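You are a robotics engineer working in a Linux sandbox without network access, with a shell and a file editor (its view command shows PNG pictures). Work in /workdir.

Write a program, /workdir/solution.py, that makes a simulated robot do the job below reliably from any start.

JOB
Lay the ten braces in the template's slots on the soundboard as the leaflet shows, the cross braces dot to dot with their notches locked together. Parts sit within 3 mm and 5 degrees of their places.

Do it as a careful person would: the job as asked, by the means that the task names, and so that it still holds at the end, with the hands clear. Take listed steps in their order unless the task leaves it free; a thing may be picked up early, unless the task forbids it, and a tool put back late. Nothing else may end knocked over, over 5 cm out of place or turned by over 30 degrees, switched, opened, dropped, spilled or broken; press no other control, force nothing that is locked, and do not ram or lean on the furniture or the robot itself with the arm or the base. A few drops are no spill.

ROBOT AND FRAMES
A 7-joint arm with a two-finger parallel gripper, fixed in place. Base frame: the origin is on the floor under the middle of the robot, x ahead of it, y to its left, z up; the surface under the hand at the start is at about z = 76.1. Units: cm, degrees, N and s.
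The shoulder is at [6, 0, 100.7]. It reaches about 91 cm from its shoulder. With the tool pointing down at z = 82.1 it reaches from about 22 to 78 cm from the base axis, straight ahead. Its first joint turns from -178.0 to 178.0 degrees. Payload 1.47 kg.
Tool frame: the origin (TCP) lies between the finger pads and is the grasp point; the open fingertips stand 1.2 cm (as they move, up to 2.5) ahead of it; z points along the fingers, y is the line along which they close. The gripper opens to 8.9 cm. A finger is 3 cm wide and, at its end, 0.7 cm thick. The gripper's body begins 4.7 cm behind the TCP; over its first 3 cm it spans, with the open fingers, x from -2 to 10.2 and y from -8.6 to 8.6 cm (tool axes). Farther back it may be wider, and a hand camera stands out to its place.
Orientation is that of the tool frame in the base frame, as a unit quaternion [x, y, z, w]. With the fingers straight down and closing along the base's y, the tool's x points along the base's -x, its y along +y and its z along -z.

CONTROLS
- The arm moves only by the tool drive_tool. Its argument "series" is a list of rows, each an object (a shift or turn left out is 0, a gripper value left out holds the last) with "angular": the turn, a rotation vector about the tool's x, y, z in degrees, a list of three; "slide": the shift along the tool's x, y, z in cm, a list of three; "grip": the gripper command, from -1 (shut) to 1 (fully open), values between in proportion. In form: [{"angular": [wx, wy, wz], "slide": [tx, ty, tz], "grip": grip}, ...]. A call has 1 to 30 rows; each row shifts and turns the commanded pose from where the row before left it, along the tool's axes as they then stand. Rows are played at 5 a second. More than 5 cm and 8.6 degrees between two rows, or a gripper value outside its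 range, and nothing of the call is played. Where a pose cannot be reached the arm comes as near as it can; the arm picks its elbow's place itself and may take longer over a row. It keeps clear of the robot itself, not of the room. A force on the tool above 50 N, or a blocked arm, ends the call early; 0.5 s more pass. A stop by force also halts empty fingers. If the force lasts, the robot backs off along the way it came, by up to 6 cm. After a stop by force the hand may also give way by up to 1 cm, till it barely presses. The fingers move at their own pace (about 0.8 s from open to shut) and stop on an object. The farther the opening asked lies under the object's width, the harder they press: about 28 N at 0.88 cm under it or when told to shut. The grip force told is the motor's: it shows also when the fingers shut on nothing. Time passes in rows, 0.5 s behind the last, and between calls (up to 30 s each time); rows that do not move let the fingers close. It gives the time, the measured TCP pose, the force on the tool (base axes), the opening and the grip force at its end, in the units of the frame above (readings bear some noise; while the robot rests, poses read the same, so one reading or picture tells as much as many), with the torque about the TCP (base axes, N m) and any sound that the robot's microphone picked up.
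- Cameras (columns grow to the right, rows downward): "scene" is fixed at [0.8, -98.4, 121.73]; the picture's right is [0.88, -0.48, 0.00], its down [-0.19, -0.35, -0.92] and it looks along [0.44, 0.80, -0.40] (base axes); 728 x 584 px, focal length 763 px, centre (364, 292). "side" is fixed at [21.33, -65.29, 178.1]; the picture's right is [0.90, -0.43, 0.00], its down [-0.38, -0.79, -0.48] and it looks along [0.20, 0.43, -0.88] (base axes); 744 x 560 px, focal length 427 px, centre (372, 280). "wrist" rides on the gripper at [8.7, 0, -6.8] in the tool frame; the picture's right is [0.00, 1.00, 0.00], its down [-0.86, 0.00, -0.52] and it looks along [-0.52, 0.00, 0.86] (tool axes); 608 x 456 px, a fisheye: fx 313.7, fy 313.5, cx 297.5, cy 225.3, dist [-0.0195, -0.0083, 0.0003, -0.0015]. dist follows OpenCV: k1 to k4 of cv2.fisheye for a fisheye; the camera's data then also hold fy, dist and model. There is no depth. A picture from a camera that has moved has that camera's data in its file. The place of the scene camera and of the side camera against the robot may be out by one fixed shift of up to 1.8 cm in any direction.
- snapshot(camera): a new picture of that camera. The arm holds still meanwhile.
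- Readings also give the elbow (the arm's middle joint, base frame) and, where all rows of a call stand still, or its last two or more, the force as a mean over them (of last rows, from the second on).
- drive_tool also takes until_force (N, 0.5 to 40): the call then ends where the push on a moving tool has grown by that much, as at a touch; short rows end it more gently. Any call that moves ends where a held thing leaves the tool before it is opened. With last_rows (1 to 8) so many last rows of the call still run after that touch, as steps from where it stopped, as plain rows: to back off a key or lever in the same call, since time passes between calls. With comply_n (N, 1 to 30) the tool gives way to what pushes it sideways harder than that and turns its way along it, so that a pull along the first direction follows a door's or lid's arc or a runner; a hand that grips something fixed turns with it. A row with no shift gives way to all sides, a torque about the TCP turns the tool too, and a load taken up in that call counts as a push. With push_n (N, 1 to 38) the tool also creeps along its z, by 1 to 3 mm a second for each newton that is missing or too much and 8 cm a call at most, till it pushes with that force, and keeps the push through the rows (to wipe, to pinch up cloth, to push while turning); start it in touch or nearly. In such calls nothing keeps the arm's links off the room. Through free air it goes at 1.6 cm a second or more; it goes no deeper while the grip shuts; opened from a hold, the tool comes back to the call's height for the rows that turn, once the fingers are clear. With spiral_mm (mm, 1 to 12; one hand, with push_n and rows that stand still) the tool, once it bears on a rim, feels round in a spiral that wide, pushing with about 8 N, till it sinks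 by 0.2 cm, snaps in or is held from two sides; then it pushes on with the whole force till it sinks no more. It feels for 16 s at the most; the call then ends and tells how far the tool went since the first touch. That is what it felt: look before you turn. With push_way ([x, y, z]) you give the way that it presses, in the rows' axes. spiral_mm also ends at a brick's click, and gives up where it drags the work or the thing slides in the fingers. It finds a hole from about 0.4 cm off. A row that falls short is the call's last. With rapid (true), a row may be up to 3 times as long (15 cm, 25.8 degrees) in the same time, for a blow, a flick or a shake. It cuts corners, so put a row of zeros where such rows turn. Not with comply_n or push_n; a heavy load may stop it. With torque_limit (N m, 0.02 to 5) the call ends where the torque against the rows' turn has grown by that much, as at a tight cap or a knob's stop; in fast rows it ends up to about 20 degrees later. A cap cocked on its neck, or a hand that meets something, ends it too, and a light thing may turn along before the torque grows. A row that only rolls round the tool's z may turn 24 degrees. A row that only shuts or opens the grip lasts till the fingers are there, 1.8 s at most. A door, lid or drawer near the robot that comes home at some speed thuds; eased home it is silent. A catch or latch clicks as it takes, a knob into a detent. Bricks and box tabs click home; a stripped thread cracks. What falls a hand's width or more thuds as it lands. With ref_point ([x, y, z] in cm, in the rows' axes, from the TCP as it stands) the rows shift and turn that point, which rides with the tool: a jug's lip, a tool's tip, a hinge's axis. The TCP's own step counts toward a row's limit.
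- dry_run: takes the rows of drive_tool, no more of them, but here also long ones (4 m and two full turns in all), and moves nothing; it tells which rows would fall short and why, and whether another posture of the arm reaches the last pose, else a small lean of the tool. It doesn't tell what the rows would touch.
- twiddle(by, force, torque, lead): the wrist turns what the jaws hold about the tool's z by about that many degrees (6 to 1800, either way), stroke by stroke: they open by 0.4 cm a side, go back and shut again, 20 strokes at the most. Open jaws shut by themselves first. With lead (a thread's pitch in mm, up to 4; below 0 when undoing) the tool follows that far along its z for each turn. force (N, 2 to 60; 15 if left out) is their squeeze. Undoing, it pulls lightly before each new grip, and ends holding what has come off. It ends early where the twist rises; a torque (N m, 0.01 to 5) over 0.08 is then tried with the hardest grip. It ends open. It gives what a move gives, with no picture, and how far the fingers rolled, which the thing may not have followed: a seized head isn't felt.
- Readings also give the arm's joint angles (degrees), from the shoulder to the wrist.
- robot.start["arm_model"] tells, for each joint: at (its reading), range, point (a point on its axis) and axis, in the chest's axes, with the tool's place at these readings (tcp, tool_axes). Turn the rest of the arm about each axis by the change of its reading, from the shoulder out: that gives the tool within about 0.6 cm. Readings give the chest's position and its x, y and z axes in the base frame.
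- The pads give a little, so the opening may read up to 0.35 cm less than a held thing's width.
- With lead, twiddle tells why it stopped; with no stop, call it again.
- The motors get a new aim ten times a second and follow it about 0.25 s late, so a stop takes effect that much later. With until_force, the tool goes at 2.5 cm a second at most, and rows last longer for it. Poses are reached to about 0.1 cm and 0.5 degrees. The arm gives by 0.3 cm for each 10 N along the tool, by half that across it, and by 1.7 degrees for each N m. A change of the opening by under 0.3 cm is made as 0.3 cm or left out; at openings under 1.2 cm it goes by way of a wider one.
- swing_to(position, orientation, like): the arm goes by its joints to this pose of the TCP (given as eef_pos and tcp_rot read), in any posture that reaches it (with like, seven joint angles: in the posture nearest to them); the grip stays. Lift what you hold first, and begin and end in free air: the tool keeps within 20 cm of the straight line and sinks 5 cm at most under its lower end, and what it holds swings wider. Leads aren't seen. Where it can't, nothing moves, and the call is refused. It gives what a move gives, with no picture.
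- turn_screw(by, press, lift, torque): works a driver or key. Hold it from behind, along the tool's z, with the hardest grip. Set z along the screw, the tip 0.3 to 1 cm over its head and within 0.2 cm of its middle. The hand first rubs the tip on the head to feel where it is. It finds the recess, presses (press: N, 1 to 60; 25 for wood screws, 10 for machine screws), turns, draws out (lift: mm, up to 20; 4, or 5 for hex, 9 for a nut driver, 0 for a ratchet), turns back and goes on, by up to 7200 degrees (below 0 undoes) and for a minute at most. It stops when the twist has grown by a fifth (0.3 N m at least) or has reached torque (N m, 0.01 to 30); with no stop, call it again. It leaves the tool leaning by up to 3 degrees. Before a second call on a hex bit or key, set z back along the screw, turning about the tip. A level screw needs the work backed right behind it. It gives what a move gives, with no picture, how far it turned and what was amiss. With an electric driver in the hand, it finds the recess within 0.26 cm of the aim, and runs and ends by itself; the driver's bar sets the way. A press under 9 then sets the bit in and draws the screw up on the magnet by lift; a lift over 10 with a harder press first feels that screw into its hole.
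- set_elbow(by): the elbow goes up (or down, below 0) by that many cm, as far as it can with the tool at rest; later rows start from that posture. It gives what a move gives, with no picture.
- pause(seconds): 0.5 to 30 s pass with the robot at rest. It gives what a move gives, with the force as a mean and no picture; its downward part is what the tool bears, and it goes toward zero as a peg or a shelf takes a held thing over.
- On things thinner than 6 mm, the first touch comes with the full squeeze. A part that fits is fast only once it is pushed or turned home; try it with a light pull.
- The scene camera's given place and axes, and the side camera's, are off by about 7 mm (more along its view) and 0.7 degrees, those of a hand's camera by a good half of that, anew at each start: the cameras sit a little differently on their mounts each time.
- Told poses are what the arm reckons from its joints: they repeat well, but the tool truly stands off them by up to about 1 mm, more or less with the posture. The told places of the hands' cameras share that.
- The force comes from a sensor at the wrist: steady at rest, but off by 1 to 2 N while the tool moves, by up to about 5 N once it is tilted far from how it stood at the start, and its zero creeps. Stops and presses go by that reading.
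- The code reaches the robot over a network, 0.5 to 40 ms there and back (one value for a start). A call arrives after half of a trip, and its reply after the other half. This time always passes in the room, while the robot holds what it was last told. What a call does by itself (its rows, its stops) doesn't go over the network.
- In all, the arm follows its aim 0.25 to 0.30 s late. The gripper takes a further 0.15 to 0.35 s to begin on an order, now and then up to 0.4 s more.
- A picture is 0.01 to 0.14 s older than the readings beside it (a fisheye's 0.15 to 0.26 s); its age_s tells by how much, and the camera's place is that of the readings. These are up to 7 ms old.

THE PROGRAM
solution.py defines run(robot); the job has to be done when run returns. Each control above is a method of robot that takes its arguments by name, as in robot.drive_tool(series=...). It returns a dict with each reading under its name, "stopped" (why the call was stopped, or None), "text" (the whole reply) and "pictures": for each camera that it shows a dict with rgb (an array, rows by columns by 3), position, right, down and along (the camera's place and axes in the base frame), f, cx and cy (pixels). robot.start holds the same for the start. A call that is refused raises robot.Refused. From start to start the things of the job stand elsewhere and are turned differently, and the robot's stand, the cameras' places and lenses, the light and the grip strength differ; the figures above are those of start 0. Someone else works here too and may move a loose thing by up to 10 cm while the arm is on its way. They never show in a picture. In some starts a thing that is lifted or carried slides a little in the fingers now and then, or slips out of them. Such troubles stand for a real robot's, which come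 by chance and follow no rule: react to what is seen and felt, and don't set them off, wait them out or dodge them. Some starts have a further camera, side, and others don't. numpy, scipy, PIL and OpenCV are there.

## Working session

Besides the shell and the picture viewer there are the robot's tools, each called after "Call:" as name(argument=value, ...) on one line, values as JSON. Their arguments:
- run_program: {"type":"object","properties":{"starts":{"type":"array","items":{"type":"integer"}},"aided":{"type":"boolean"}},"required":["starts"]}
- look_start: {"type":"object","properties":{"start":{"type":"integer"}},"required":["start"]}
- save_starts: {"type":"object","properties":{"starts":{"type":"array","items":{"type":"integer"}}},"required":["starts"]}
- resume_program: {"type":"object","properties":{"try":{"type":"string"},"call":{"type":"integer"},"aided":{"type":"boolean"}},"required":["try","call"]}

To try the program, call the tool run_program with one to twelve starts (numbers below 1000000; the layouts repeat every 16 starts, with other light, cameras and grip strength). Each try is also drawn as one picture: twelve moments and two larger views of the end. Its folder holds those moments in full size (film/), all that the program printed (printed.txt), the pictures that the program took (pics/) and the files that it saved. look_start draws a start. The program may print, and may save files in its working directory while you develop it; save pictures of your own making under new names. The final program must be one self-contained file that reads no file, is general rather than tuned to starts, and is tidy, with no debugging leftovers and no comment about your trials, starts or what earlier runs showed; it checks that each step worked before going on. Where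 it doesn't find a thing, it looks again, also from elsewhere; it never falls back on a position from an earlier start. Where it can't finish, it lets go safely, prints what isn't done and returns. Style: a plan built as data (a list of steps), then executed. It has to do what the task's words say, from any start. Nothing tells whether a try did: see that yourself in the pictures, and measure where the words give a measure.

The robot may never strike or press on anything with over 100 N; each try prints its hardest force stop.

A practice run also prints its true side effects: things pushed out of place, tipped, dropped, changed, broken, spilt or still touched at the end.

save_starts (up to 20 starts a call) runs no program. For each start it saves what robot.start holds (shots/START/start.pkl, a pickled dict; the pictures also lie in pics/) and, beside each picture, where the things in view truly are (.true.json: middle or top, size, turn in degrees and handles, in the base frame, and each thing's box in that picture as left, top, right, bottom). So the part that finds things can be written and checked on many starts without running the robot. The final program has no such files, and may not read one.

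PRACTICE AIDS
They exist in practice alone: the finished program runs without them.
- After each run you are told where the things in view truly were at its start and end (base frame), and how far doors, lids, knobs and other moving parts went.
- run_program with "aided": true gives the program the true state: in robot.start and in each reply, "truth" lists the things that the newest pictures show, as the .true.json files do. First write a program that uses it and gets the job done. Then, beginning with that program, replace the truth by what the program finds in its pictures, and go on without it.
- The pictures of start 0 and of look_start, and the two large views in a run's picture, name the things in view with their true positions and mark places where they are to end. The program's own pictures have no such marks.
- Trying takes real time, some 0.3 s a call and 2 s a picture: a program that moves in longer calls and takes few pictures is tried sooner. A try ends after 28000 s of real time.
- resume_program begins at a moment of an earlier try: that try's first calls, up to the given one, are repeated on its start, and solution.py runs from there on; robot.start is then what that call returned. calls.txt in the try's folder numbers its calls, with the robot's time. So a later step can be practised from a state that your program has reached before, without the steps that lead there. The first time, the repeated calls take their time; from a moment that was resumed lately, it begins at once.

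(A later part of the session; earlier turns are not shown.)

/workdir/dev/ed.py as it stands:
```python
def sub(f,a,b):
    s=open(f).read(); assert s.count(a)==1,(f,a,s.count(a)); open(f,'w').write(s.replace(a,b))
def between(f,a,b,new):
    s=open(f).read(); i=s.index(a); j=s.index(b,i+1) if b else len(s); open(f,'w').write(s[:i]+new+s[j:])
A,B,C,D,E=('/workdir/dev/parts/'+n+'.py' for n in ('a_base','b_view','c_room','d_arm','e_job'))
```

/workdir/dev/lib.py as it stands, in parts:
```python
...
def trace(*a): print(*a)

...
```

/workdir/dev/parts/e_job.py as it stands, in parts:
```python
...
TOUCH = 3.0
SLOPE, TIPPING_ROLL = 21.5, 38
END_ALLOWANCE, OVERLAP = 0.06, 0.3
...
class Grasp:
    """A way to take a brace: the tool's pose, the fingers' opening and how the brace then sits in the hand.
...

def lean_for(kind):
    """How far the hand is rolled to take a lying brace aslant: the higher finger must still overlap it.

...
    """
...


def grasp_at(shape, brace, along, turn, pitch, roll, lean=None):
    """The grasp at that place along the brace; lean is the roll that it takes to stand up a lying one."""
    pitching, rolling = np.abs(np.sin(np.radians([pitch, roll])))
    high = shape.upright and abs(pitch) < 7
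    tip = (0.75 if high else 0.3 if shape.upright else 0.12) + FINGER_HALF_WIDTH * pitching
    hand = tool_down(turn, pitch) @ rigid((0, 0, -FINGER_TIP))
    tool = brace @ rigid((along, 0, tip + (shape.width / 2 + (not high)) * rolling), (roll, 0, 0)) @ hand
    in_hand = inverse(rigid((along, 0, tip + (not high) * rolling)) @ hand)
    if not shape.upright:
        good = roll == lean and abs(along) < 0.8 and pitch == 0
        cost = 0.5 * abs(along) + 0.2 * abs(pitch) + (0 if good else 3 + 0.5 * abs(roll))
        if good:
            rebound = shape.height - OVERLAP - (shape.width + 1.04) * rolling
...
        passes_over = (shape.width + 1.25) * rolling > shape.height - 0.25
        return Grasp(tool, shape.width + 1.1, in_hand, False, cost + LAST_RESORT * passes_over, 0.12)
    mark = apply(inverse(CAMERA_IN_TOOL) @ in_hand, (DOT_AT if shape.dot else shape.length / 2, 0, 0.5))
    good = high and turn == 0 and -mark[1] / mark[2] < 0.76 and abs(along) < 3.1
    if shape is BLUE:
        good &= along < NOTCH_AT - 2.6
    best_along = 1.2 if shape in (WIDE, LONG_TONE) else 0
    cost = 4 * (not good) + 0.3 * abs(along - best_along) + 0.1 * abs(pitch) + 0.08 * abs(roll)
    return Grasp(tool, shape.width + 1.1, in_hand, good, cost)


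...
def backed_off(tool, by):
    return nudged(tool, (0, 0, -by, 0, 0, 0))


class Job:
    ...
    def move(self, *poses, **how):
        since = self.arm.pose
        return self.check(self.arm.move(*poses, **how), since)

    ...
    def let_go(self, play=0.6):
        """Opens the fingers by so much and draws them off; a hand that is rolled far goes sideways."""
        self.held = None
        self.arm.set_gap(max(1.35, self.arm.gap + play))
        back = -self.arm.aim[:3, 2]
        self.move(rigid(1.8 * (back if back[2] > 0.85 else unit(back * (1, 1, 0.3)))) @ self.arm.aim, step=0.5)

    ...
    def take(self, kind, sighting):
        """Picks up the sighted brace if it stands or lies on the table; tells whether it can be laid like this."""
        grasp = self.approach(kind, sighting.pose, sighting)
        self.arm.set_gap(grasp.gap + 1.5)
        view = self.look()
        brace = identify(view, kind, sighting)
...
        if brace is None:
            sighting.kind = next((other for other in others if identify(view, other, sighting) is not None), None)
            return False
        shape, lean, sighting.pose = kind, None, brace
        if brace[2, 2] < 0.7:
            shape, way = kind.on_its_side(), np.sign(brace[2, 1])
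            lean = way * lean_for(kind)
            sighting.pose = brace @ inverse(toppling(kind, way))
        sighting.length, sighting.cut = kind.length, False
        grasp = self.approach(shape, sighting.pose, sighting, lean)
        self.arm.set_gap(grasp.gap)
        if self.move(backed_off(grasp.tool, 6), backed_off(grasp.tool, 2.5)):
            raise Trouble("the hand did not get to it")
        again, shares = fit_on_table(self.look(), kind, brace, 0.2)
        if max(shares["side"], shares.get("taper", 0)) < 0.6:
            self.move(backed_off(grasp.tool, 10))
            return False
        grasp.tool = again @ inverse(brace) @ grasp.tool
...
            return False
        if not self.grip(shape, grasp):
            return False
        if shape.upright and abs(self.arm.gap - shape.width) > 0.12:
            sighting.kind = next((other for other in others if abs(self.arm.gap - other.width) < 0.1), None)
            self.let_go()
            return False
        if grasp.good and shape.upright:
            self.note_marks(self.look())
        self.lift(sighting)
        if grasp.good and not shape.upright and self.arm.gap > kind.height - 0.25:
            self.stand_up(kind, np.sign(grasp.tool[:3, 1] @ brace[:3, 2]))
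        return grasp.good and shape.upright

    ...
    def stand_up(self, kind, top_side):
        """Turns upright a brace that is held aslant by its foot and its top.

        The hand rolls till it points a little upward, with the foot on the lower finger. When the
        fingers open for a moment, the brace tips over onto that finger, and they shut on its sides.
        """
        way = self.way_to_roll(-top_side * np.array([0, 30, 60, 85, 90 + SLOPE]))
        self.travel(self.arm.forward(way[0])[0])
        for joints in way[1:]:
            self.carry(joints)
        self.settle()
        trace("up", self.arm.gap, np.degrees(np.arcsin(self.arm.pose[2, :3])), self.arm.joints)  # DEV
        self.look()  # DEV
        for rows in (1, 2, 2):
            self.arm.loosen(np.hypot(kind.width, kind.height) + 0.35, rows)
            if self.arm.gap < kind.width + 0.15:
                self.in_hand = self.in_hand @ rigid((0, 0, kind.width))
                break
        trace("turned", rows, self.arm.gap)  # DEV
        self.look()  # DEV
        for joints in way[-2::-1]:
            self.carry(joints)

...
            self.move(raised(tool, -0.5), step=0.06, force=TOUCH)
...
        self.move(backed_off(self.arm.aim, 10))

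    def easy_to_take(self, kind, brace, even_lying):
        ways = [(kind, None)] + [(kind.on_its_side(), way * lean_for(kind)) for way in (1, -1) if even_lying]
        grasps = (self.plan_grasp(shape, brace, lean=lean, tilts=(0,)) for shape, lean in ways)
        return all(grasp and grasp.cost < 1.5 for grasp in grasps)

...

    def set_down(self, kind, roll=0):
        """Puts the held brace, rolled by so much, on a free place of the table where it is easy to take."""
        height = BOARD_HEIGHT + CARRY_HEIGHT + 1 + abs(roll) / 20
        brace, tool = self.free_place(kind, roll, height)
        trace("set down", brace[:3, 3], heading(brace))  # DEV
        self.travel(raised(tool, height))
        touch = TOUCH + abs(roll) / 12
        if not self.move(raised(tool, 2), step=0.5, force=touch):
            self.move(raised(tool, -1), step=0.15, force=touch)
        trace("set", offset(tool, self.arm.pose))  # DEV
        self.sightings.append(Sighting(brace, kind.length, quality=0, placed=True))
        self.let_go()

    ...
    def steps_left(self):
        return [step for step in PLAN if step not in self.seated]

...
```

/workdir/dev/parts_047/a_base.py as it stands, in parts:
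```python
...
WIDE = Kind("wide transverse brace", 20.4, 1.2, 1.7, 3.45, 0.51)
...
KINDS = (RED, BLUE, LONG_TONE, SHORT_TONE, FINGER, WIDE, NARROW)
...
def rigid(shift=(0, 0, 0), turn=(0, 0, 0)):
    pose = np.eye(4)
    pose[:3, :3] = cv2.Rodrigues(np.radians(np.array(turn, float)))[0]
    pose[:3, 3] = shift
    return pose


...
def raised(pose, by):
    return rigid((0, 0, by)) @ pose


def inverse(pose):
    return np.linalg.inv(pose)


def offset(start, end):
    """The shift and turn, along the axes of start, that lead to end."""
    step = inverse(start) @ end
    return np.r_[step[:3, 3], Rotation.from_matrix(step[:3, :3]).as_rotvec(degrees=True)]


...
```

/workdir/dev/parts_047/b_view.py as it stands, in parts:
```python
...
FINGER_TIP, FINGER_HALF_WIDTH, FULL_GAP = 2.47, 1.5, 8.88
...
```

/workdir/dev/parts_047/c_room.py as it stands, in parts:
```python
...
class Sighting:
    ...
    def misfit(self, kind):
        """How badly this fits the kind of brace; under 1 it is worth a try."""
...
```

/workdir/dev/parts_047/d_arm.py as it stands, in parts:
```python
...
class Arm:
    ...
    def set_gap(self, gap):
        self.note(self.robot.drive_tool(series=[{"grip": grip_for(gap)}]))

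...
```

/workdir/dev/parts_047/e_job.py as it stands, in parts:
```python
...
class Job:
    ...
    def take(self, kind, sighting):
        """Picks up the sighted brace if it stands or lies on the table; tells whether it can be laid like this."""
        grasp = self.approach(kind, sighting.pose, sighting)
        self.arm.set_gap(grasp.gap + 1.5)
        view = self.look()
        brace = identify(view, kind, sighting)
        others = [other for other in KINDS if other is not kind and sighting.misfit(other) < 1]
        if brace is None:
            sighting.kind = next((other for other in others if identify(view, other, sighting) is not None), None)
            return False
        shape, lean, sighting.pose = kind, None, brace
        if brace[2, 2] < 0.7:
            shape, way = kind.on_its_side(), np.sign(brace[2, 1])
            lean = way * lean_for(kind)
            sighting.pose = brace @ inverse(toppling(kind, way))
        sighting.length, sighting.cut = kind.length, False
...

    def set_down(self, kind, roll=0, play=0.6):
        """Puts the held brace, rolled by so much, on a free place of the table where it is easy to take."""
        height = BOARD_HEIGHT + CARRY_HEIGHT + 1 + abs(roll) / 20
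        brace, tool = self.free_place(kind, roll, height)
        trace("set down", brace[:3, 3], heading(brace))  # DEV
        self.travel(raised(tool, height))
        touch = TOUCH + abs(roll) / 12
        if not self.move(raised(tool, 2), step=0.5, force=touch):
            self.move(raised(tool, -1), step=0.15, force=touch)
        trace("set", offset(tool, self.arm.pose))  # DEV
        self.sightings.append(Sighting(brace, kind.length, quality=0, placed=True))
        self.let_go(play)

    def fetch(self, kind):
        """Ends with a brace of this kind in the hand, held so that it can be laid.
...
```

```bash
cd /workdir && cat > /tmp/e.py <<'E'
exec(open('/workdir/dev/ed.py').read())
sub(E,'''def lean_for(kind):
    """How far the hand is rolled to take a lying brace aslant: the higher finger must still overlap it."""
    return min(np.degrees(np.arcsin((kind.width - OVERLAP) / (kind.height + 1.04))), 14)
''','''def lean_for(kind):
    """How far the hand is rolled to take a lying brace aslant: the higher finger must still overlap it.

    The wide brace is not taken so, but rolled upright on the table.
    """
    return 0 if kind is WIDE else np.degrees(np.arcsin((kind.width - OVERLAP) / (kind.height + 1.04)))
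''')
sub(E,'''        if good:
            rebound = shape.height - OVERLAP - (shape.width + 1.04) * rolling
            return Grasp(tool, shape.width + 0.5, in_hand, True, cost, rebound)
''','''        if good:
            rebound = shape.height - OVERLAP - (shape.width + 1.04) * rolling
            return Grasp(tool, shape.width + (0.5 if lean else 2.5), in_hand, True, cost, rebound)
''')
sub(E,'''        others = [other for other in KINDS if other is not kind and sighting.misfit(other) < 1]
''','''        loose = dict.fromkeys(step.kind for step in self.steps_left())
        others = [other for other in loose if other is not kind and sighting.misfit(other) < 1]
''')
sub(E,'''        grasp.tool = again @ inverse(brace) @ grasp.tool
''','''        grasp.tool = again @ inverse(brace) @ grasp.tool
        if grasp.good and lean == 0:
            self.roll_upright(kind, again, grasp.tool)
            return False
''')
sub(E,'''        fingers open for a moment, the brace tips over onto that finger, and they shut on its sides.
        The wide brace would slide instead. It is let down on the edge of its foot, and the upper finger,
        barely opened, pushes it upright as the hand draws off.
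        """
        if kind is WIDE:
            self.set_down(kind, -top_side * TIPPING_ROLL, play=0.15)
            return
''','''        fingers open for a moment, the brace tips over onto that finger, and they shut on its sides.
        """
''')
sub(E,'''    def easy_to_take(self''','''    def roll_upright(self, kind, brace, tool):
        """Presses one fingertip on the lying brace and draws it along an arc, over the edge of its foot."""
        to_top, up = brace[:3, 2], np.array([0, 0, 1])
        self.arm.set_gap(kind.height + 0.5)
        fingertips = brace[:3, 3] + (0.4 + self.arm.gap / 2) * to_top + kind.width / 2 * up
        tool = raised(rigid(fingertips - tool[:3, 3]) @ tool, FINGER_TIP)
        if not self.move(raised(tool, 0.7), step=0.5, force=5):
            self.move(raised(tool, -0.5), step=0.06, force=TOUCH)
            arc = [(0, -0.2), (-0.6, -0.2), (-1.5, -0.9), (-1.9, 0.6)]
            self.move(*(rigid(across * to_top + rise * up) @ self.arm.aim for across, rise in arc), step=0.1, force=12)
        trace("rolled", offset(tool, self.arm.pose))  # DEV
        self.move(backed_off(self.arm.aim, 10))

    def easy_to_take(self''')
sub(E,'''    def set_down(self, kind, roll=0, play=0.6):''','''    def set_down(self, kind, roll=0):''')
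sub(E,'''        self.let_go(play)

    def fetch''','''        self.let_go()

    def fetch''')
E
python3 /tmp/e.py; grep -n "KINDS" dev/parts/*.py; grep -n "lean" dev/parts/e_job.py
```

```text
dev/parts/a_base.py:58:KINDS = (RED, BLUE, LONG_TONE, SHORT_TONE, FINGER, WIDE, NARROW)
28:def lean_for(kind):
36:def grasp_at(shape, brace, along, turn, pitch, roll, lean=None):
37:    """The grasp at that place along the brace; lean is the roll that it takes to stand up a lying one."""
45:        good = roll == lean and abs(along) < 0.8 and pitch == 0
49:            return Grasp(tool, shape.width + (0.5 if lean else 2.5), in_hand, True, cost, rebound)
338:    def plan_grasp(self, shape, brace, own=None, lean=None, tilts=TILTS):
345:        sides = [(brace, 0), (brace, 180) if shape.dot or lean else (brace @ level(0, 0, 0, 180), 0)]
346:        rolls = [roll for roll in tilts if abs(roll) <= 18] + ([lean] if lean else [])
347:        grasps = [grasp_at(shape, pose, along, turn, pitch, roll, lean)
405:    def approach(self, shape, pose, sighting, lean=None):
407:        grasp = self.plan_grasp(shape, pose, sighting, lean)
482:        shape, lean, sighting.pose = kind, None, brace
485:            lean = way * lean_for(kind)
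488:        grasp = self.approach(shape, sighting.pose, sighting, lean)
497:        if grasp.good and lean == 0:
547:        """Rights the held brace, which leans wedged in a slot, by pinching its ends from a little beyond upright."""
617:        ways = [(kind, None)] + [(kind.on_its_side(), way * lean_for(kind)) for way in (1, -1) if even_lying]
618:        grasps = (self.plan_grasp(shape, brace, lean=lean, tilts=(0,)) for shape, lean in ways)
814:            red_leans = (kind is BLUE and height > ON_FLOOR
816:            if height < deep_enough and not red_leans:
819:            if red_leans:
```

```bash
cd /workdir; ls; ls dev dev/parts; wc -l dev/parts/*; cat dev/build.sh; cat dev/parts/a_base.py
```

```text
__pycache__
dev
pics
runs
shots
solution.py
start0
dev:
aslant.py
ba.pkl
ba.py
ba2.py
ba3.pkl
ba3.py
bias.py
bias2.py
boards.pkl
build.sh
downs.py
drops.py
dump_seated.py
ed.py
final_state.py
first_tilt.py
flips.sh
g.py
harness.py
ident.py
lib.py
parts
parts_027
parts_045
parts_047
region.py
rep.sh
replay.py
tr.sh
truths.py
ups.py
x_common.py
x_drop.py
x_far.py
x_flip.py
x_lean.py
x_lean2.py
x_notch.py
x_push.py
x_region.py
x_roll.py
x_roll2.py
x_servo.py
x_stand.py
x_tip.py
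x_wide.py
x_wide2.py
x_wide3.py
zcheck.py

dev/parts:
a_base.py
b_view.py
c_room.py
d_arm.py
e_job.py
  179 dev/parts/a_base.py
  272 dev/parts/b_view.py
  369 dev/parts/c_room.py
  160 dev/parts/d_arm.py
  893 dev/parts/e_job.py
 1873 total
#!/bin/bash
cd /workdir
if [ "$1" = final ]; then cat dev/parts/*.py | grep -v '# DEV$' > solution.py; else cat dev/parts/*.py $1 dev/harness.py > solution.py; fi
python3 -m py_compile solution.py && wc -l solution.py
"""Lays the ten braces into the slots of the soundboard's template.

Lengths are in cm, angles in degrees, poses are 4 x 4 matrices. A brace's frame has its origin
in the middle of its foot, x along it (toward the dot, if it has one) and z up. The board's frame
lies in the template's top, with x toward the tail and y toward the blue dot.
"""
from collections import Counter
from dataclasses import dataclass, replace
from itertools import product

import cv2
import numpy as np
from scipy.interpolate import CubicSpline
from scipy.ndimage import gaussian_filter1d
from scipy.spatial.transform import Rotation

# ---------------------------------------------------------------- the parts


@dataclass(frozen=True)
class Kind:
    """A brace's shape: a flat top between two tapers."""
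    name: str
    length: float
    width: float
    height: float
    taper: float
    end_height: float
    dot: str = ""

    def profile(self):
        """The corners (x, z) of the top, from one end to the other."""
        share, rise = np.array([0, 0.435, 1]), np.array([0, 0.585, 1])
        x = self.length / 2 - self.taper * share
        z = self.end_height + (self.height - self.end_height) * rise
        return np.r_[-x, x[::-1]], np.r_[z, z[::-1]]

    @property
    def upright(self):
        return self.height > self.width

    def upside_down(self):
        """The shape that a camera sees from above when the brace stands on its top."""
        return replace(self, end_height=self.height, dot="")

    def on_its_side(self):
        """The shape that the fingers meet when the brace lies on its side."""
        return replace(self, width=self.height, height=self.width, dot="")


RED = Kind("red-dotted cross brace", 29.5, 0.8, 1.6, 6.0, 0.48, "red")
BLUE = Kind("blue-dotted cross brace", 29.5, 0.8, 1.6, 6.0, 0.48, "blue")
LONG_TONE = Kind("long tone bar", 19.05, 0.65, 1.44, 4.5, 0.45)
SHORT_TONE = Kind("short tone bar", 14.4, 0.65, 1.44, 3.45, 0.45)
FINGER = Kind("finger brace", 4.8, 0.65, 1.35, 1.2, 0.48)
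WIDE = Kind("wide transverse brace", 20.4, 1.2, 1.7, 3.45, 0.51)
NARROW = Kind("narrow transverse brace", 14.4, 0.9, 1.5, 2.8, 0.5)
KINDS = (RED, BLUE, LONG_TONE, SHORT_TONE, FINGER, WIDE, NARROW)
NOTCH_AT, DOT_AT, DOT_RADIUS, DOT_RISE = 3.25, 7.43, 0.315, 0.05


@dataclass(frozen=True)
class Step:
    """One brace and its slot, given by its middle and direction in the board's frame."""
    kind: Kind
    x: float
    y: float
    turn: float


PLAN = [
    Step(RED, 1.942, 2.299, -135.0),
    Step(BLUE, 1.942, -2.299, 135.0),
    Step(LONG_TONE, 14.263, -0.600, -69.10),
    Step(SHORT_TONE, 18.016, 3.603, -66.68),
    Step(FINGER, 3.147, 8.034, -75.0),
    Step(FINGER, 6.194, 11.072, -75.0),
    Step(FINGER, 3.147, -8.034, 75.0),
    Step(FINGER, 6.194, -11.072, 75.0),
    Step(WIDE, -14.074, 0.0, 90.0),
    Step(NARROW, -18.274, 0.0, 90.0),
]

SLOT_DEPTH, SLOT_PLAY_ALONG, SLOT_PLAY_ACROSS = 0.5, 0.21, 0.11
BOARD_HEIGHT, USUAL_TOP = 2.6, 76.6
SOUNDBOARD_RIM, BASE_RIM = 1.0, 1.8
HOLE = (-7.828, 0.0, 4.484)
BOARD_DOTS = {"red": (-6.468, -8.029, 0.615), "blue": (-6.468, 8.029, 0.615)}
BRIDGE_PLATE = np.array([[5.444, 2.961], [8.292, 5.619], [8.292, -5.619], [5.444, -2.961]])
OUTLINE = CubicSpline(np.linspace(0, np.pi, 37), [
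    23.43, 23.46, 23.52, 23.54, 23.50, 23.35, 23.08, 22.70, 22.13, 21.35, 20.39, 19.23, 17.89,
    16.44, 14.97, 13.56, 12.40, 11.51, 10.82, 10.35, 10.06, 9.92, 9.96, 10.21, 10.75, 11.74,
    13.43, 15.74, 17.94, 19.57, 20.70, 21.27, 21.37, 21.26, 21.14, 21.06, 21.05], bc_type="clamped")
LEAFLET_WIDTH, LEAFLET_DEPTH, LEAFLET_HEIGHT, LEAFLET_LEAN = 42.0, 19.3, 26.5, 30.0

# ---------------------------------------------------------------- poses


def rigid(shift=(0, 0, 0), turn=(0, 0, 0)):
    pose = np.eye(4)
    pose[:3, :3] = cv2.Rodrigues(np.radians(np.array(turn, float)))[0]
    pose[:3, 3] = shift
    return pose


def level(x, y, z, turn):
    return rigid((x, y, z), (0, 0, turn))


def nudged(pose, change):
    """The pose shifted and turned along its own axes."""
    return pose @ rigid(change[:3], change[3:6])


def raised(pose, by):
    return rigid((0, 0, by)) @ pose


def inverse(pose):
    return np.linalg.inv(pose)


def offset(start, end):
    """The shift and turn, along the axes of start, that lead to end."""
    step = inverse(start) @ end
    return np.r_[step[:3, 3], Rotation.from_matrix(step[:3, :3]).as_rotvec(degrees=True)]


def apply(pose, points):
    return np.asarray(points) @ pose[:3, :3].T + pose[:3, 3]


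def heading(pose):
    return np.degrees(np.arctan2(pose[1, 0], pose[0, 0]))


def wrapped(angle):
    return (angle + 180) % 360 - 180


def direction(angle):
    return np.array([np.cos(np.radians(angle)), np.sin(np.radians(angle))])


def unit(vectors):
    return vectors / (np.linalg.norm(vectors, axis=-1, keepdims=True) + 1e-12)


def outline(grow=0.0, count=240):
    """Points round the template and their outward normals."""
    angle = np.linspace(-np.pi, np.pi, count, endpoint=False)
    radius, slope = OUTLINE(np.abs(angle))[:, None], (OUTLINE(np.abs(angle), 1) * np.sign(angle))[:, None]
    radial = np.c_[np.cos(angle), np.sin(angle)]
    normal = unit(radial * radius - radial[:, ::-1] * [-1, 1] * slope)
    return radial * radius + grow * normal, normal


def beyond_outline(points):
    """About how far points, given in the board's frame, lie outside the template's outline."""
    angle = np.abs(np.arctan2(points[..., 1], points[..., 0]))
    radius = OUTLINE(angle)
    return (np.hypot(points[..., 0], points[..., 1]) - radius) * radius / np.hypot(radius, OUTLINE(angle, 1))


def spine(length, count):
    """Points along a brace's foot, in its frame."""
    return np.outer(np.linspace(-0.5, 0.5, count), (length, 0, 0))


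def toppling(kind, way):
    """The frame of a brace that lies on its side, in the frame of the shape that it then has."""
    return rigid((0, way * kind.height / 2, kind.width / 2), (90 * way, 0, 0))


def slot_pose(step):
    """The frame of the seated brace in the board's frame."""
    return level(step.x, step.y, -SLOT_DEPTH, step.turn)
```

```bash
cd /workdir; cat dev/parts/e_job.py
```

```text
# ---------------------------------------------------------------- the job

CARRY_HEIGHT = 2.4
TOUCH = 3.0
SLOPE, TIPPING_ROLL = 21.5, 38
END_ALLOWANCE, OVERLAP = 0.06, 0.3
ON_FLOOR, IN_SLOT, OVER_NOTCH, IN_NOTCH = 0.12, 0.36, 0.54, 0.9
NOTCH_HOPS = 0.04 * np.array([(0, 0), (0, -1), (-1, 0), (1, 0), (0, 1), (0, -2), (-2, -1), (2, -1), (0, 2), (0, 0)])
TILTS = (0, 6, -6, 12, -12, 18, -18, 23, -23)
LAST_RESORT, BLOCKED = 100, 1000


@dataclass
class Grasp:
    """A way to take a brace: the tool's pose, the fingers' opening and how the brace then sits in the hand.

    good tells that it can then be laid or, if it lies on its side, be stood up. For a lying one the
    fingers go down till they touch, and back by rebound.
    """
    tool: np.ndarray
    gap: float
    in_hand: np.ndarray
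    good: bool
    cost: float
    rebound: float = 0.0


def lean_for(kind):
    """How far the hand is rolled to take a lying brace aslant: the higher finger must still overlap it.

    The wide brace is not taken so, but rolled upright on the table.
    """
    return 0 if kind is WIDE else np.degrees(np.arcsin((kind.width - OVERLAP) / (kind.height + 1.04)))


def grasp_at(shape, brace, along, turn, pitch, roll, lean=None):
    """The grasp at that place along the brace; lean is the roll that it takes to stand up a lying one."""
    pitching, rolling = np.abs(np.sin(np.radians([pitch, roll])))
    high = shape.upright and abs(pitch) < 7
    tip = (0.75 if high else 0.3 if shape.upright else 0.12) + FINGER_HALF_WIDTH * pitching
    hand = tool_down(turn, pitch) @ rigid((0, 0, -FINGER_TIP))
    tool = brace @ rigid((along, 0, tip + (shape.width / 2 + (not high)) * rolling), (roll, 0, 0)) @ hand
    in_hand = inverse(rigid((along, 0, tip + (not high) * rolling)) @ hand)
    if not shape.upright:
        good = roll == lean and abs(along) < 0.8 and pitch == 0
        cost = 0.5 * abs(along) + 0.2 * abs(pitch) + (0 if good else 3 + 0.5 * abs(roll))
        if good:
            rebound = shape.height - OVERLAP - (shape.width + 1.04) * rolling
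            return Grasp(tool, shape.width + (0.5 if lean else 2.5), in_hand, True, cost, rebound)
        passes_over = (shape.width + 1.25) * rolling > shape.height - 0.25
        return Grasp(tool, shape.width + 1.1, in_hand, False, cost + LAST_RESORT * passes_over, 0.12)
    mark = apply(inverse(CAMERA_IN_TOOL) @ in_hand, (DOT_AT if shape.dot else shape.length / 2, 0, 0.5))
    good = high and turn == 0 and -mark[1] / mark[2] < 0.76 and abs(along) < 3.1
    if shape is BLUE:
        good &= along < NOTCH_AT - 2.6
    best_along = 1.2 if shape in (WIDE, LONG_TONE) else 0
    cost = 4 * (not good) + 0.3 * abs(along - best_along) + 0.1 * abs(pitch) + 0.08 * abs(roll)
    return Grasp(tool, shape.width + 1.1, in_hand, good, cost)


def sits_well(kind, error):
    """Whether a brace that was sighted this far from its seat stands upright and level in it."""
    one_end_up = abs(np.radians(error[4])) * kind.length
    return np.all(np.abs(error[:4]) < (0.35, 0.3, 0.55, 5)) and one_end_up < 0.3


def backed_off(tool, by):
    return nudged(tool, (0, 0, -by, 0, 0, 0))


class Job:
    def __init__(self, robot):
        self.robot, self.arm = robot, Arm(robot)
        self.mount_error = np.zeros(6)
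        self.board = self.room = None
        self.sightings = []
        self.seated = {}
        self.held = self.in_hand = self.marks = None
        self.lost_at, self.missed_at, self.tolerance = None, [], 1

    # ------------------------------------------------------------ moving

    def clearance(self, joints, gap):
        """The least room between the arm, with what it holds, and the walls or the leaflet."""
        if self.room is None:
            return np.inf
        centres, radii = self.arm.spheres(joints, gap)
        room = np.min(self.room.room_around(centres) - radii)
        if self.held:
            room = min(room, self.room.room_around(self.held_points(self.arm.forward(joints)[0])).min())
        return room

    def held_points(self, tool):
        return apply(tool @ self.in_hand, spine(self.held.length, 9))

    def headroom(self, joints):
        """How high the fingers, and what they hold, are over the tallest brace on the board."""
        tool = self.arm.forward(joints)[0]
        lowest = apply(tool, [(0, 0, FINGER_TIP)])
        if self.held:
            lowest = np.r_[lowest, self.held_points(tool)]
        return lowest[:, 2].min() - (USUAL_TOP if self.board is None else self.board[2, 3]) - 1.2

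    def least_margin(self, stops):
        """How near the arm comes to anything on its way through these postures, if that is under 2 cm."""
        return min(min(self.clearance(joints, self.arm.gap), 2.5 * self.headroom(joints), 2.0)
                   for first, second in zip(stops, stops[1:])
                   for joints in np.linspace(first, second, 3 + int(np.abs(second - first).max() / 5)))

    def route(self, goal):
        """Postures that lead to the goal clear of the room."""
        start = self.arm.joints

        def routes():
            yield [goal]
            middle = self.arm.forward((start + goal) / 2)[0]
            for by in (2, 5):
                yield [self.arm.posture(raised(middle, by)), goal]
            height = max(self.arm.forward(joints)[0][2, 3] for joints in (start, goal))
            free = self.arm.bearing(self.board[:, 3]) if self.board is not None else start[0]
            for radius, by in product((44, 34), (2, 10)):
                folded = self.arm.posture(level(*(self.arm.base + (radius, 0)), height + by, 0) @ DOWN)
                if folded is None:
                    continue
                first, last, *turning = (np.r_[bearing, folded[1:6], roll] for bearing, roll in (
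                    (start[0], start[6]), (goal[0], goal[6]), (free, start[6]), (free, goal[6])))
                yield from ([(first + last) / 2, goal], [first, goal], [last, goal], [first, last, goal],
                            [turning[0], turning[1], goal], [first, *turning, last, goal])

        wanted = min(self.least_margin([joints, joints]) for joints in (start, goal)) - 0.3
        best = (-np.inf, None)
        for route in routes():
            if all(joints is not None for joints in route):
                best = max(best, (self.least_margin([start, *route]), route), key=lambda pair: pair[0])
                if best[0] >= wanted:
                    break
        if best[0] < min(wanted, 0):
            raise Trouble("there is no free way for the arm")
        return best[1]

    def check(self, stopped, since):
        """Passes on why a move was stopped, unless the brace has slipped out since the tool was at that pose."""
        if self.held and self.arm.gap < 0.35:
            back = since[:3, 3] - self.arm.pose[:3, 3]
            self.held, self.lost_at = None, self.arm.pose[:3, 3] + unit(back) * min(8, np.linalg.norm(back))
            raise Trouble("it slipped out of the fingers")
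        return stopped

    def move(self, *poses, **how):
        since = self.arm.pose
        return self.check(self.arm.move(*poses, **how), since)

    def swing(self, joints):
        since = self.arm.pose
        stopped = self.check(self.arm.swing(joints), since)
        if stopped:
            raise Trouble(f"the arm was stopped on its way: {stopped}")

    def carry(self, joints):
        """Goes the way of a swing, but gently."""
        stops = np.linspace(self.arm.joints, joints, 2 + int(np.abs(joints - self.arm.joints).max() / 6))
        stopped = self.move(*(self.arm.forward(stop)[0] for stop in stops[1:]), step=2.4)
        if stopped == FELL_SHORT:
            trace("fell short", self.arm.joints, joints)  # DEV
            self.swing(joints)
        elif stopped:
            raise Trouble(f"the arm was stopped on its way: {stopped}")

    def settle(self):
        self.check(self.arm.note(self.robot.pause(seconds=0.5)), self.arm.pose)

    def rise(self, height=CARRY_HEIGHT):
        """Lifts the hand, and what it holds, to at least this height over the template."""
        missing = height - 1.2 - self.headroom(self.arm.joints)
        if missing > 0.3:
            up = raised(self.arm.aim, missing)
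            self.move(up if self.arm.posture(up) is not None else backed_off(self.arm.aim, missing))

    def travel(self, pose):
        goal = self.arm.posture(pose)
        if goal is None:
            raise Trouble("it is out of reach")
        self.rise()
        for joints in self.route(goal):
            (self.carry if self.held else self.swing)(joints)
        self.settle()

    # ------------------------------------------------------------ looking

    def look(self):
        return View(self.robot.snapshot(camera="wrist")["pictures"]["wrist"], self.arm.gap, self.mount_error)

    def look_at(self, point, distance):
        """A view of the point from a pose that is reachable and clear of the room, or None."""
        bearing, options = self.arm.bearing(point), []
        for turn, pitch, roll in product((0, 45, -45, 90, -90), (30, 15, 45, 60, 0), (0, 20, -20)):
            tool = tool_down(bearing + turn, pitch, roll)
            tool[:3, 3] = point - apply(tool @ CAMERA_IN_TOOL, (0, 0, distance))
            options.append((abs(turn) / 6 + abs(pitch - 30) + abs(roll), len(options), tool))
        for _, _, tool in sorted(options):
            joints = self.arm.posture(tool)
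            if joints is not None and self.clearance(joints, FULL_GAP) > 3 and self.headroom(joints) > 3:
                self.travel(tool)
                self.arm.open_wide()
                return self.look()
        return None

    def views_over(self, board):
        """Views of the whole board from several sides, one after another."""
        bearing = self.arm.bearing(board[:, 3])
        for turn, pitch, height, inward in ((0, 28, 24, -1), (0, 0, 20, -4), (100, 12, 21, 2), (-100, 12, 21, 2)):
            self.travel(rigid((*(board[:2, 3] - inward * direction(bearing)), USUAL_TOP + height))
                        @ tool_down(bearing + turn, pitch))
            yield self.look()

    def find_board(self):
        """Finds the board, and from several sides of it how the wrist camera sits on the hand."""
        pictures = self.robot.start["pictures"]
        views = [View(pictures["wrist"], self.arm.gap)]
        fixed = [View(picture) for name, picture in pictures.items() if name != "wrist"]
        self.arm.open_wide()

        def guesses():
            yield rough_board(views[:1])
            yield rough_board(views[:1] + fixed)
            for turn in (0, -40, 40, -80, 80):
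                bearing = wrapped(self.arm.bearing(views[0].tool[:, 3]) + turn)
                place = self.arm.base + 32 * direction(bearing)
                self.travel(rigid((*place, USUAL_TOP + 32)) @ tool_down(bearing, 30))
                yield rough_board([self.look()])

        for guess in guesses():
            over, share = [], 0
            for view in [] if guess is None else self.views_over(guess):
                guess = guess if over else rough_board([view])
                if guess is None:
                    break
                over.append(view)
                guess, self.mount_error, share = fit_board(over, guess, self.mount_error)
                trace("board", guess[:3, 3], heading(guess), self.mount_error, share)  # DEV
            if share > 0.55:
                self.board = guess
                for view in views + over:
                    view.pose = nudged(view.told, self.mount_error)
                return views + over
            self.mount_error = np.zeros(6)
        raise Trouble("the template was not found")

    def survey(self, views):
        """Maps the table round the board and notes the braces on it."""
        for x, y in ((0, -16), (36, -6), (-36, -6)):
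            self.room = map_room(views, self.board)
            for share in (1, 0.8, 0.6, 0.4):
                view = self.look_at(apply(self.board, (share * x, share * y, -BOARD_HEIGHT)), 42)
                if view:
                    views.append(view)
                    break
        self.room = map_room(views, self.board)
        trace("room", self.room.table[:3, 3], heading(self.room.table), self.room.half_size, self.room.open_side, self.room.leaflet is not None and (self.room.leaflet[:3, 3], heading(self.room.leaflet)))  # DEV
        for view in views:
            self.note_braces(view)

    def note_braces(self, view):
        """Brings the list of loose braces up to date with what the view shows."""
        seated = self.braces_on_board(self.board)
        fresh, kept = sight_braces(view, self.board, self.room, seated), []
        for old in self.sightings:
            same = [new for new in fresh if new.overlaps(old, 2.5 if new.on_board or old.on_board else 1.3)]
            if not same:
                over_table, over_board, _ = backdrops(view, old.line(9, 0.8), self.board, self.room, seated)
                if np.mean(over_table | over_board) < 0.8:
                    kept.append(old)
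            elif all(new.quality < old.quality and (new.cut or np.abs(offset(old.pose, new.pose)[:2]).max() < 1)
                     for new in same):
                fresh = [new for new in fresh if new not in same]
                kept.append(old)
            else:
                for new in same:
                    new.tries, new.looked_at = max(new.tries, old.tries), new.looked_at or old.looked_at
                    if abs(new.length - old.length) < 1.5:
                        new.kind, new.placed = old.kind, old.placed
        self.sightings = kept + fresh
        trace("sightings", len(kept), " ".join(f"({s.pose[0, 3]:.1f},{s.pose[1, 3]:.1f},{heading(s.pose):.0f} L{s.length:.1f}{s.dot[:1]}{'c' * s.cut}{'B' * s.on_board})" for s in fresh))  # DEV

    def scan(self, point, distance):
        view = self.look_at(np.r_[point[:2], self.room.table[2, 3]], distance)
        if view:
            self.note_braces(view)

    def inspect(self, sighting):
        sighting.looked_at, sighting.quality = True, 0
        self.scan(sighting.pose[:, 3], 32)

    def candidates(self, kind):
        """The sightings that may be a brace of this kind, the first choice first."""
        here = self.arm.pose[:3, 3]
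        return sorted((seen for seen in self.sightings if seen.misfit(kind) < self.tolerance and seen.tries < 4),
                      key=lambda seen: (seen.tries // 2, not seen.on_board,
                                        max(seen.misfit(kind), 0.5) + 0.002 * seen.distance(here)))

    def search(self, kind):
        """Looks over the table and the board till a promising brace of this kind is known."""
        near = self.arm.pose[:3, 3] if self.lost_at is None else self.lost_at
        if self.lost_at is not None:
            self.scan(self.lost_at, 36)
            self.lost_at = None
        x, y = (np.linspace(12 - half, half - 12, 1 + int(half / 13)) for half in self.room.half_size)
        places = sorted((apply(self.room.table, (*place, 0)) for place in product(x, y)),
< truncated lines 309-612 >
...rise * up) @ self.arm.aim for across, rise in arc), step=0.1, force=12)
        trace("rolled", offset(tool, self.arm.pose))  # DEV
        self.move(backed_off(self.arm.aim, 10))

    def easy_to_take(self, kind, brace, even_lying):
        ways = [(kind, None)] + [(kind.on_its_side(), way * lean_for(kind)) for way in (1, -1) if even_lying]
        grasps = (self.plan_grasp(shape, brace, lean=lean, tilts=(0,)) for shape, lean in ways)
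        return all(grasp and grasp.cost < 1.5 for grasp in grasps)

    def free_place(self, kind, roll, height):
        """A near place on the table for the held brace, roomy if that can be, and the tool's pose there."""
        here = self.arm.pose @ self.in_hand
        body = spine(kind.length, 3 + int(kind.length))
        knuckle = np.outer((0, 0.5, 1), (0, 5.2 * np.sign(roll), -4.6))
        rolling = rigid((0, 0, FINGER_TIP), (roll, 0, 0)) @ rigid((0, 0, -FINGER_TIP))
        span = np.arange(-60, 61, 3)
        places = sorted(product(span, span, (0, 30, -30, 60, -60, 90, -90, 135, -135)),
                        key=lambda place: np.hypot(*place[:2]) + abs(place[2]) / 6)
        for margin, (x, y, turn) in product((3.5, 2.2), places):
            brace = level(here[0, 3] + x, here[1, 3] + y, self.room.table[2, 3], heading(here) + turn)
            tool = brace @ inverse(self.in_hand) @ rolling
            points = np.r_[apply(brace, body), apply(tool, knuckle)]
            if (not 30 < np.linalg.norm(brace[:2, 3] - self.arm.base) < 68
                    or self.room.edge_distances(points).min() < 4 or self.room.room_around(points).min() < 4
                    or beyond_outline(apply(inverse(self.board), points)).min() < BASE_RIM + margin - 0.5
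                    or any(other.distance(points).min() < margin for other in self.sightings)):
                continue
            postures = [self.arm.posture(raised(tool, by)) for by in (0, height)]
            if (all(joints is not None and self.clearance(joints, 2) > 1.5 for joints in postures)
                    and self.easy_to_take(kind, brace, even_lying=roll or not self.held.upright)):
                return brace, tool
        raise Trouble("there is no free place on the table")

    def set_down(self, kind, roll=0):
        """Puts the held brace, rolled by so much, on a free place of the table where it is easy to take."""
        height = BOARD_HEIGHT + CARRY_HEIGHT + 1 + abs(roll) / 20
        brace, tool = self.free_place(kind, roll, height)
        trace("set down", brace[:3, 3], heading(brace))  # DEV
        self.travel(raised(tool, height))
        touch = TOUCH + abs(roll) / 12
        if not self.move(raised(tool, 2), step=0.5, force=touch):
            self.move(raised(tool, -1), step=0.15, force=touch)
        trace("set", offset(tool, self.arm.pose))  # DEV
        self.sightings.append(Sighting(brace, kind.length, quality=0, placed=True))
        self.let_go()

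    def fetch(self, kind):
        """Ends with a brace of this kind in the hand, held so that it can be laid.

        One that stands on a free place and still does not show its shape is upside down, and is toppled.
        """
        for _ in range(10):
            self.search(kind)
            if not self.candidates(kind):
                break
            sighting = self.candidates(kind)[0]
            sighting.tries += 1
            if sighting.on_board or sighting.tries > 2:
                self.take_fallen(kind, sighting)
            elif self.take(kind, sighting):
                for other in self.sightings:
                    other.tries = 0
                self.missed_at, self.tolerance = [], 1
                return
            if self.held:
                upside_down = sighting.placed and sighting.tries > 2 and self.arm.gap < kind.width + 0.15
                self.set_down(kind, TIPPING_ROLL if upside_down else 0)
            elif sighting.kind in (None, kind):
                self.inspect(sighting)
        for sighting in self.sightings:
            sighting.tries, sighting.kind = 0, None
        self.tolerance = min(self.tolerance + 1, 4)
        raise Trouble("it was not found, or could not be taken")

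    def empty_hand(self, kind):
        """Puts down what the hand holds: on a free place, or else gently right where it is."""
        if self.held:
            self.tried(f"Putting down the {kind.name}", self.set_down, kind)
        if self.held:
            self.arm.move(raised(self.arm.aim, self.room.table[2, 3] - self.arm.aim[2, 3]), step=0.4, force=TOUCH)
            self.lost_at = self.arm.pose[:3, 3]
            self.let_go()

    # ------------------------------------------------------------ laying a brace

    def braces_on_board(self, board):
        return [(step.kind, board @ pose) for step, pose in self.seated.items()]

    def board_as_seen(self, views, others=()):
        """The board's pose as the last of these views, all taken close together, has it."""
        def track(index, view):
            braces = self.braces_on_board(self.board) + list(others)
            if self.held:
                braces.append((self.held, view.tool @ self.in_hand))

            def place(values):
                slack = values[6 + 6 * index:12 + 6 * index] if view is not views[-1] else np.zeros(6)
                return view.pose @ inverse(nudged(view.pose, slack)) @ nudged(self.board, values)
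            return view, visible_template(view, self.board, braces), place

        spread = [0.12] * 3 + [0.15] * 3 + ([0.015] * 3 + [0.04] * 3) * (len(views) - 1)
        values, _ = fit_edges([track(index, view) for index, view in enumerate(views)], spread, (5, 3, 2, 1.5))
        trace("board seen", values[:6], len(_), round(np.mean(_ < 1), 2))  # DEV
        return nudged(self.board, values)

    def seat_of(self, step):
        """Where the brace is to end, in the board's frame; the blue one goes by the red one's notch."""
        seat = slot_pose(step)
        if step.kind is BLUE:
            notch = apply(inverse(seat) @ self.seated[PLAN[0]], (NOTCH_AT, 0, 0))
            seat = seat @ rigid((np.clip(notch[0] - NOTCH_AT, -0.05, 0.05), np.clip(notch[1] / 2, -0.03, 0.03), 0))
        return seat

    def choose_seat(self, step):
        """The seat with the hand turned the easier way, and an offset beside it from which to look."""
        options = []
        asides = [(-5, 0)] if step.kind is FINGER else [(0, 2.2), (0, -2.2)]
        for turn, aside in product([0] if step.kind.dot else [0, 180], asides):
            seat = self.seat_of(step) @ level(0, 0, 0, turn)
            beside = rigid((*aside, SLOT_DEPTH + CARRY_HEIGHT))
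            postures = [self.arm.posture(self.board @ pose @ inverse(self.in_hand)) for pose in (seat, seat @ beside)]
            if all(joints is not None for joints in postures):
                room = min(self.clearance(joints, 2) for joints in postures)
                options.append((max(0, 2 - room) + abs(postures[0][6]) / 180, len(options), seat, beside))
        if not options:
            raise Trouble("its slot is out of reach")
        return min(options)[2:]

    def line_up(self, seat, hover, first_view):
        """Brings the held brace to just over its seat by sight; gives the board's pose as seen from there."""
        for corrections_left in (3, 2, 1, 0):
            view = self.look()
            if not self.still_in_place(view):
                raise Trouble("it has slid in the fingers")
            board = self.board_as_seen([first_view, view])
            error = offset(board @ seat, view.tool @ self.in_hand)
            trace("hover error", error)  # DEV
            at_ends = abs(error[1]) + abs(np.radians(error[5])) * self.held.length / 2
            if abs(error[0]) < 0.06 and at_ends < 0.07 or not corrections_left:
                return board
            wanted = raised(board @ seat, hover) @ inverse(self.in_hand)
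            self.move(wanted @ inverse(view.tool) @ self.arm.aim, step=0.5, force=5)

    def put_in(self, seat, board, hover):
        """Lowers the lined-up brace till it bears, and feels for the slot; gives how high over its seat it ends.

        A brace that has sunk in the fingers is in truth lower than that. Rubbing on the red brace
        could tip it over, so the blue one seeks the notch in small hops.
        """
        def height():
            return offset(self.board @ seat, self.arm.pose @ self.in_hand)[2]

        def aside():
            return offset(board @ seat, self.arm.pose @ self.in_hand)[:2]

        def shifted(*by):
            return rigid((board @ seat)[:3, :3] @ by) @ self.arm.aim

        def lower():
            self.move(raised(self.arm.aim, -height() - 0.3), step=0.06 if self.held is BLUE else 0.1, force=TOUCH)

        lower()
        trace("DOWN", self.held.name, 0, offset(self.board @ seat, self.arm.pose @ self.in_hand), self.arm.reading["ft_force"])  # DEV
        hops, highest = (NOTCH_HOPS, OVER_NOTCH) if self.held is BLUE else ([], hover - 0.1)
        for hop in hops:
            if height() < highest:
                break
            self.move(shifted(0, 0, 0.3), shifted(*(hop - aside()), 0.3))
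            lower()
            trace("hop", hop, aside(), round(height(), 2))  # DEV
        for size in (2, 3, 3):
            before, since = height(), self.arm.pose
            if not ON_FLOOR <= before < highest:
                break
            self.check(self.arm.feel_for_opening(size), since)
            trace("spiral", offset(self.board @ seat, self.arm.pose @ self.in_hand), self.arm.reading["ft_force"])  # DEV
            if size > 2 and before - 0.08 < height() < IN_SLOT:
                break
        if height() < IN_SLOT and abs(aside()[0]) > 0.07:
            self.move(shifted(-aside()[0], 0, 0), force=5)
            trace("centred", aside(), round(height(), 2), self.arm.reading["ft_force"])  # DEV
        return height()

    def seen_seated(self, view, kind, seat):
        """The pose of the brace if the view shows it upright in this seat, or None."""
        pose, shares = fit_brace(view, kind, seat, (0.3, 0.1, 0.01, 15, FIXED, 1), (12, 7, 4, 2, 2))
        trace("seated", kind.name, offset(seat, pose), shares)  # DEV
        return pose if shares["side"] >= 0.6 and sits_well(kind, offset(seat, pose)) else None

    def lay(self, step):
        """Puts the held brace into its slot; tells whether it was felt to reach the slot's floor."""
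        kind = step.kind
        seat, beside = self.choose_seat(step)
        hover, deep_enough = (kind.height / 2 + 1.1, IN_NOTCH) if kind is BLUE else (SLOT_DEPTH + 0.4, IN_SLOT)
        self.travel(self.board @ seat @ beside @ inverse(self.in_hand))
        first_view = self.look()
        board = self.board_as_seen([first_view])
        self.move(raised(board @ seat, SLOT_DEPTH + CARRY_HEIGHT) @ inverse(self.in_hand))
        for _ in range(2):
            self.move(raised(board @ seat, hover) @ inverse(self.in_hand), step=0.5, force=5)
            board = self.line_up(seat, hover, first_view)
            height = self.put_in(seat, board, hover)
            red_leans = (kind is BLUE and height > ON_FLOOR
                         and self.seen_seated(self.look(), RED, board @ self.seated[PLAN[0]]) is None)
            if height < deep_enough and not red_leans:
                break
            self.move(raised(self.arm.aim, hover + 0.3), step=0.5)
            if red_leans:
                self.lost_at = (self.board @ self.seated.pop(PLAN[0]))[:3, 3]
                raise Trouble("the brace under it has tipped")
        else:
            self.lost_at = (board @ seat)[:3, 3]
            raise Trouble("it did not go into its slot")
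        self.let_go()
        self.move(backed_off(self.arm.aim, 3.2))
        view = self.look()
        board = self.board_as_seen([view], [(kind, board @ seat)])
        pose = self.seen_seated(view, kind, board @ seat)
        if pose is None:
            self.lost_at = (board @ seat)[:3, 3]
            raise Trouble("it did not stay upright in its slot")
        self.seated[step] = inverse(board) @ pose
        return height < ON_FLOOR

    # ------------------------------------------------------------ the whole

    def verify(self):
        """Looks at the board from several sides and forgets each brace that does not sit well in its slot."""
        self.rise()
        self.arm.open_wide()
        views = list(self.views_over(self.board))
        boards = [self.board_as_seen([view]) for view in views]
        for step in list(self.seated):
            def track(view, seat):
                return view, brace_edges(view, step.kind, seat), lambda values: nudged(seat, values)

            tracks = [track(view, board @ slot_pose(step)) for view, board in zip(views, boards)]
            change, miss = fit_edges(tracks, (0.3, 0.1, 0.3, 15, 3, 1), (6, 3, 2))
            trace("verify", step.kind.name, change, len(miss), round(np.mean(miss < 1.5), 2))  # DEV
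            if np.mean(miss < 1.5) < 0.7 or not sits_well(step.kind, change):
                print(f"The {step.kind.name} does not sit well in its slot.")
                self.lost_at = (self.board @ self.seated.pop(step))[:3, 3]

    def steps_left(self):
        return [step for step in PLAN if step not in self.seated]

    def tried(self, what, action, *arguments):
        """What the action gives, or None, with a message, if it does not work out."""
        try:
            return action(*arguments)
        except (Trouble, self.robot.Refused, ValueError, cv2.error) as trouble:
            print(f"{what}: {trouble}.")
            trace("TROUBLE", repr(trouble), "" if isinstance(trouble, Trouble) else _tb.format_exc())  # DEV
            return None

    def carry_out(self, step):
        """Fetches and lays the step's brace; tells whether that went beyond doubt."""
        trace("=====", step.kind.name, self.arm.reading["time_s"])  # DEV
        self.fetch(step.kind)
        return self.lay(step)

    def work(self):
        """Always takes up the first step that is not done, and checks the board after any doubt and at the end."""
        self.survey(self.find_board())
        tries = Counter()
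        while self.steps_left():
            step = self.steps_left()[0]
            tries[step] += 1
            if tries[step] > 9:
                raise Trouble(f"the {step.kind.name} could not be laid")
            sure = self.tried(f"The {step.kind.name}", self.carry_out, step)
            self.empty_hand(step.kind)
            if self.seated and not (sure and self.steps_left()):
                self.tried("Checking the board", self.verify)


def run(robot):
    job = Job(robot)
    job.tried("Stopping", job.work)
    job.tried("Drawing the hand clear", job.rise, 10)
    missing = [step.kind.name for step in job.steps_left()]
    print("Not laid: " + ", ".join(missing) + "." if missing else "All ten braces sit in their slots.")
```

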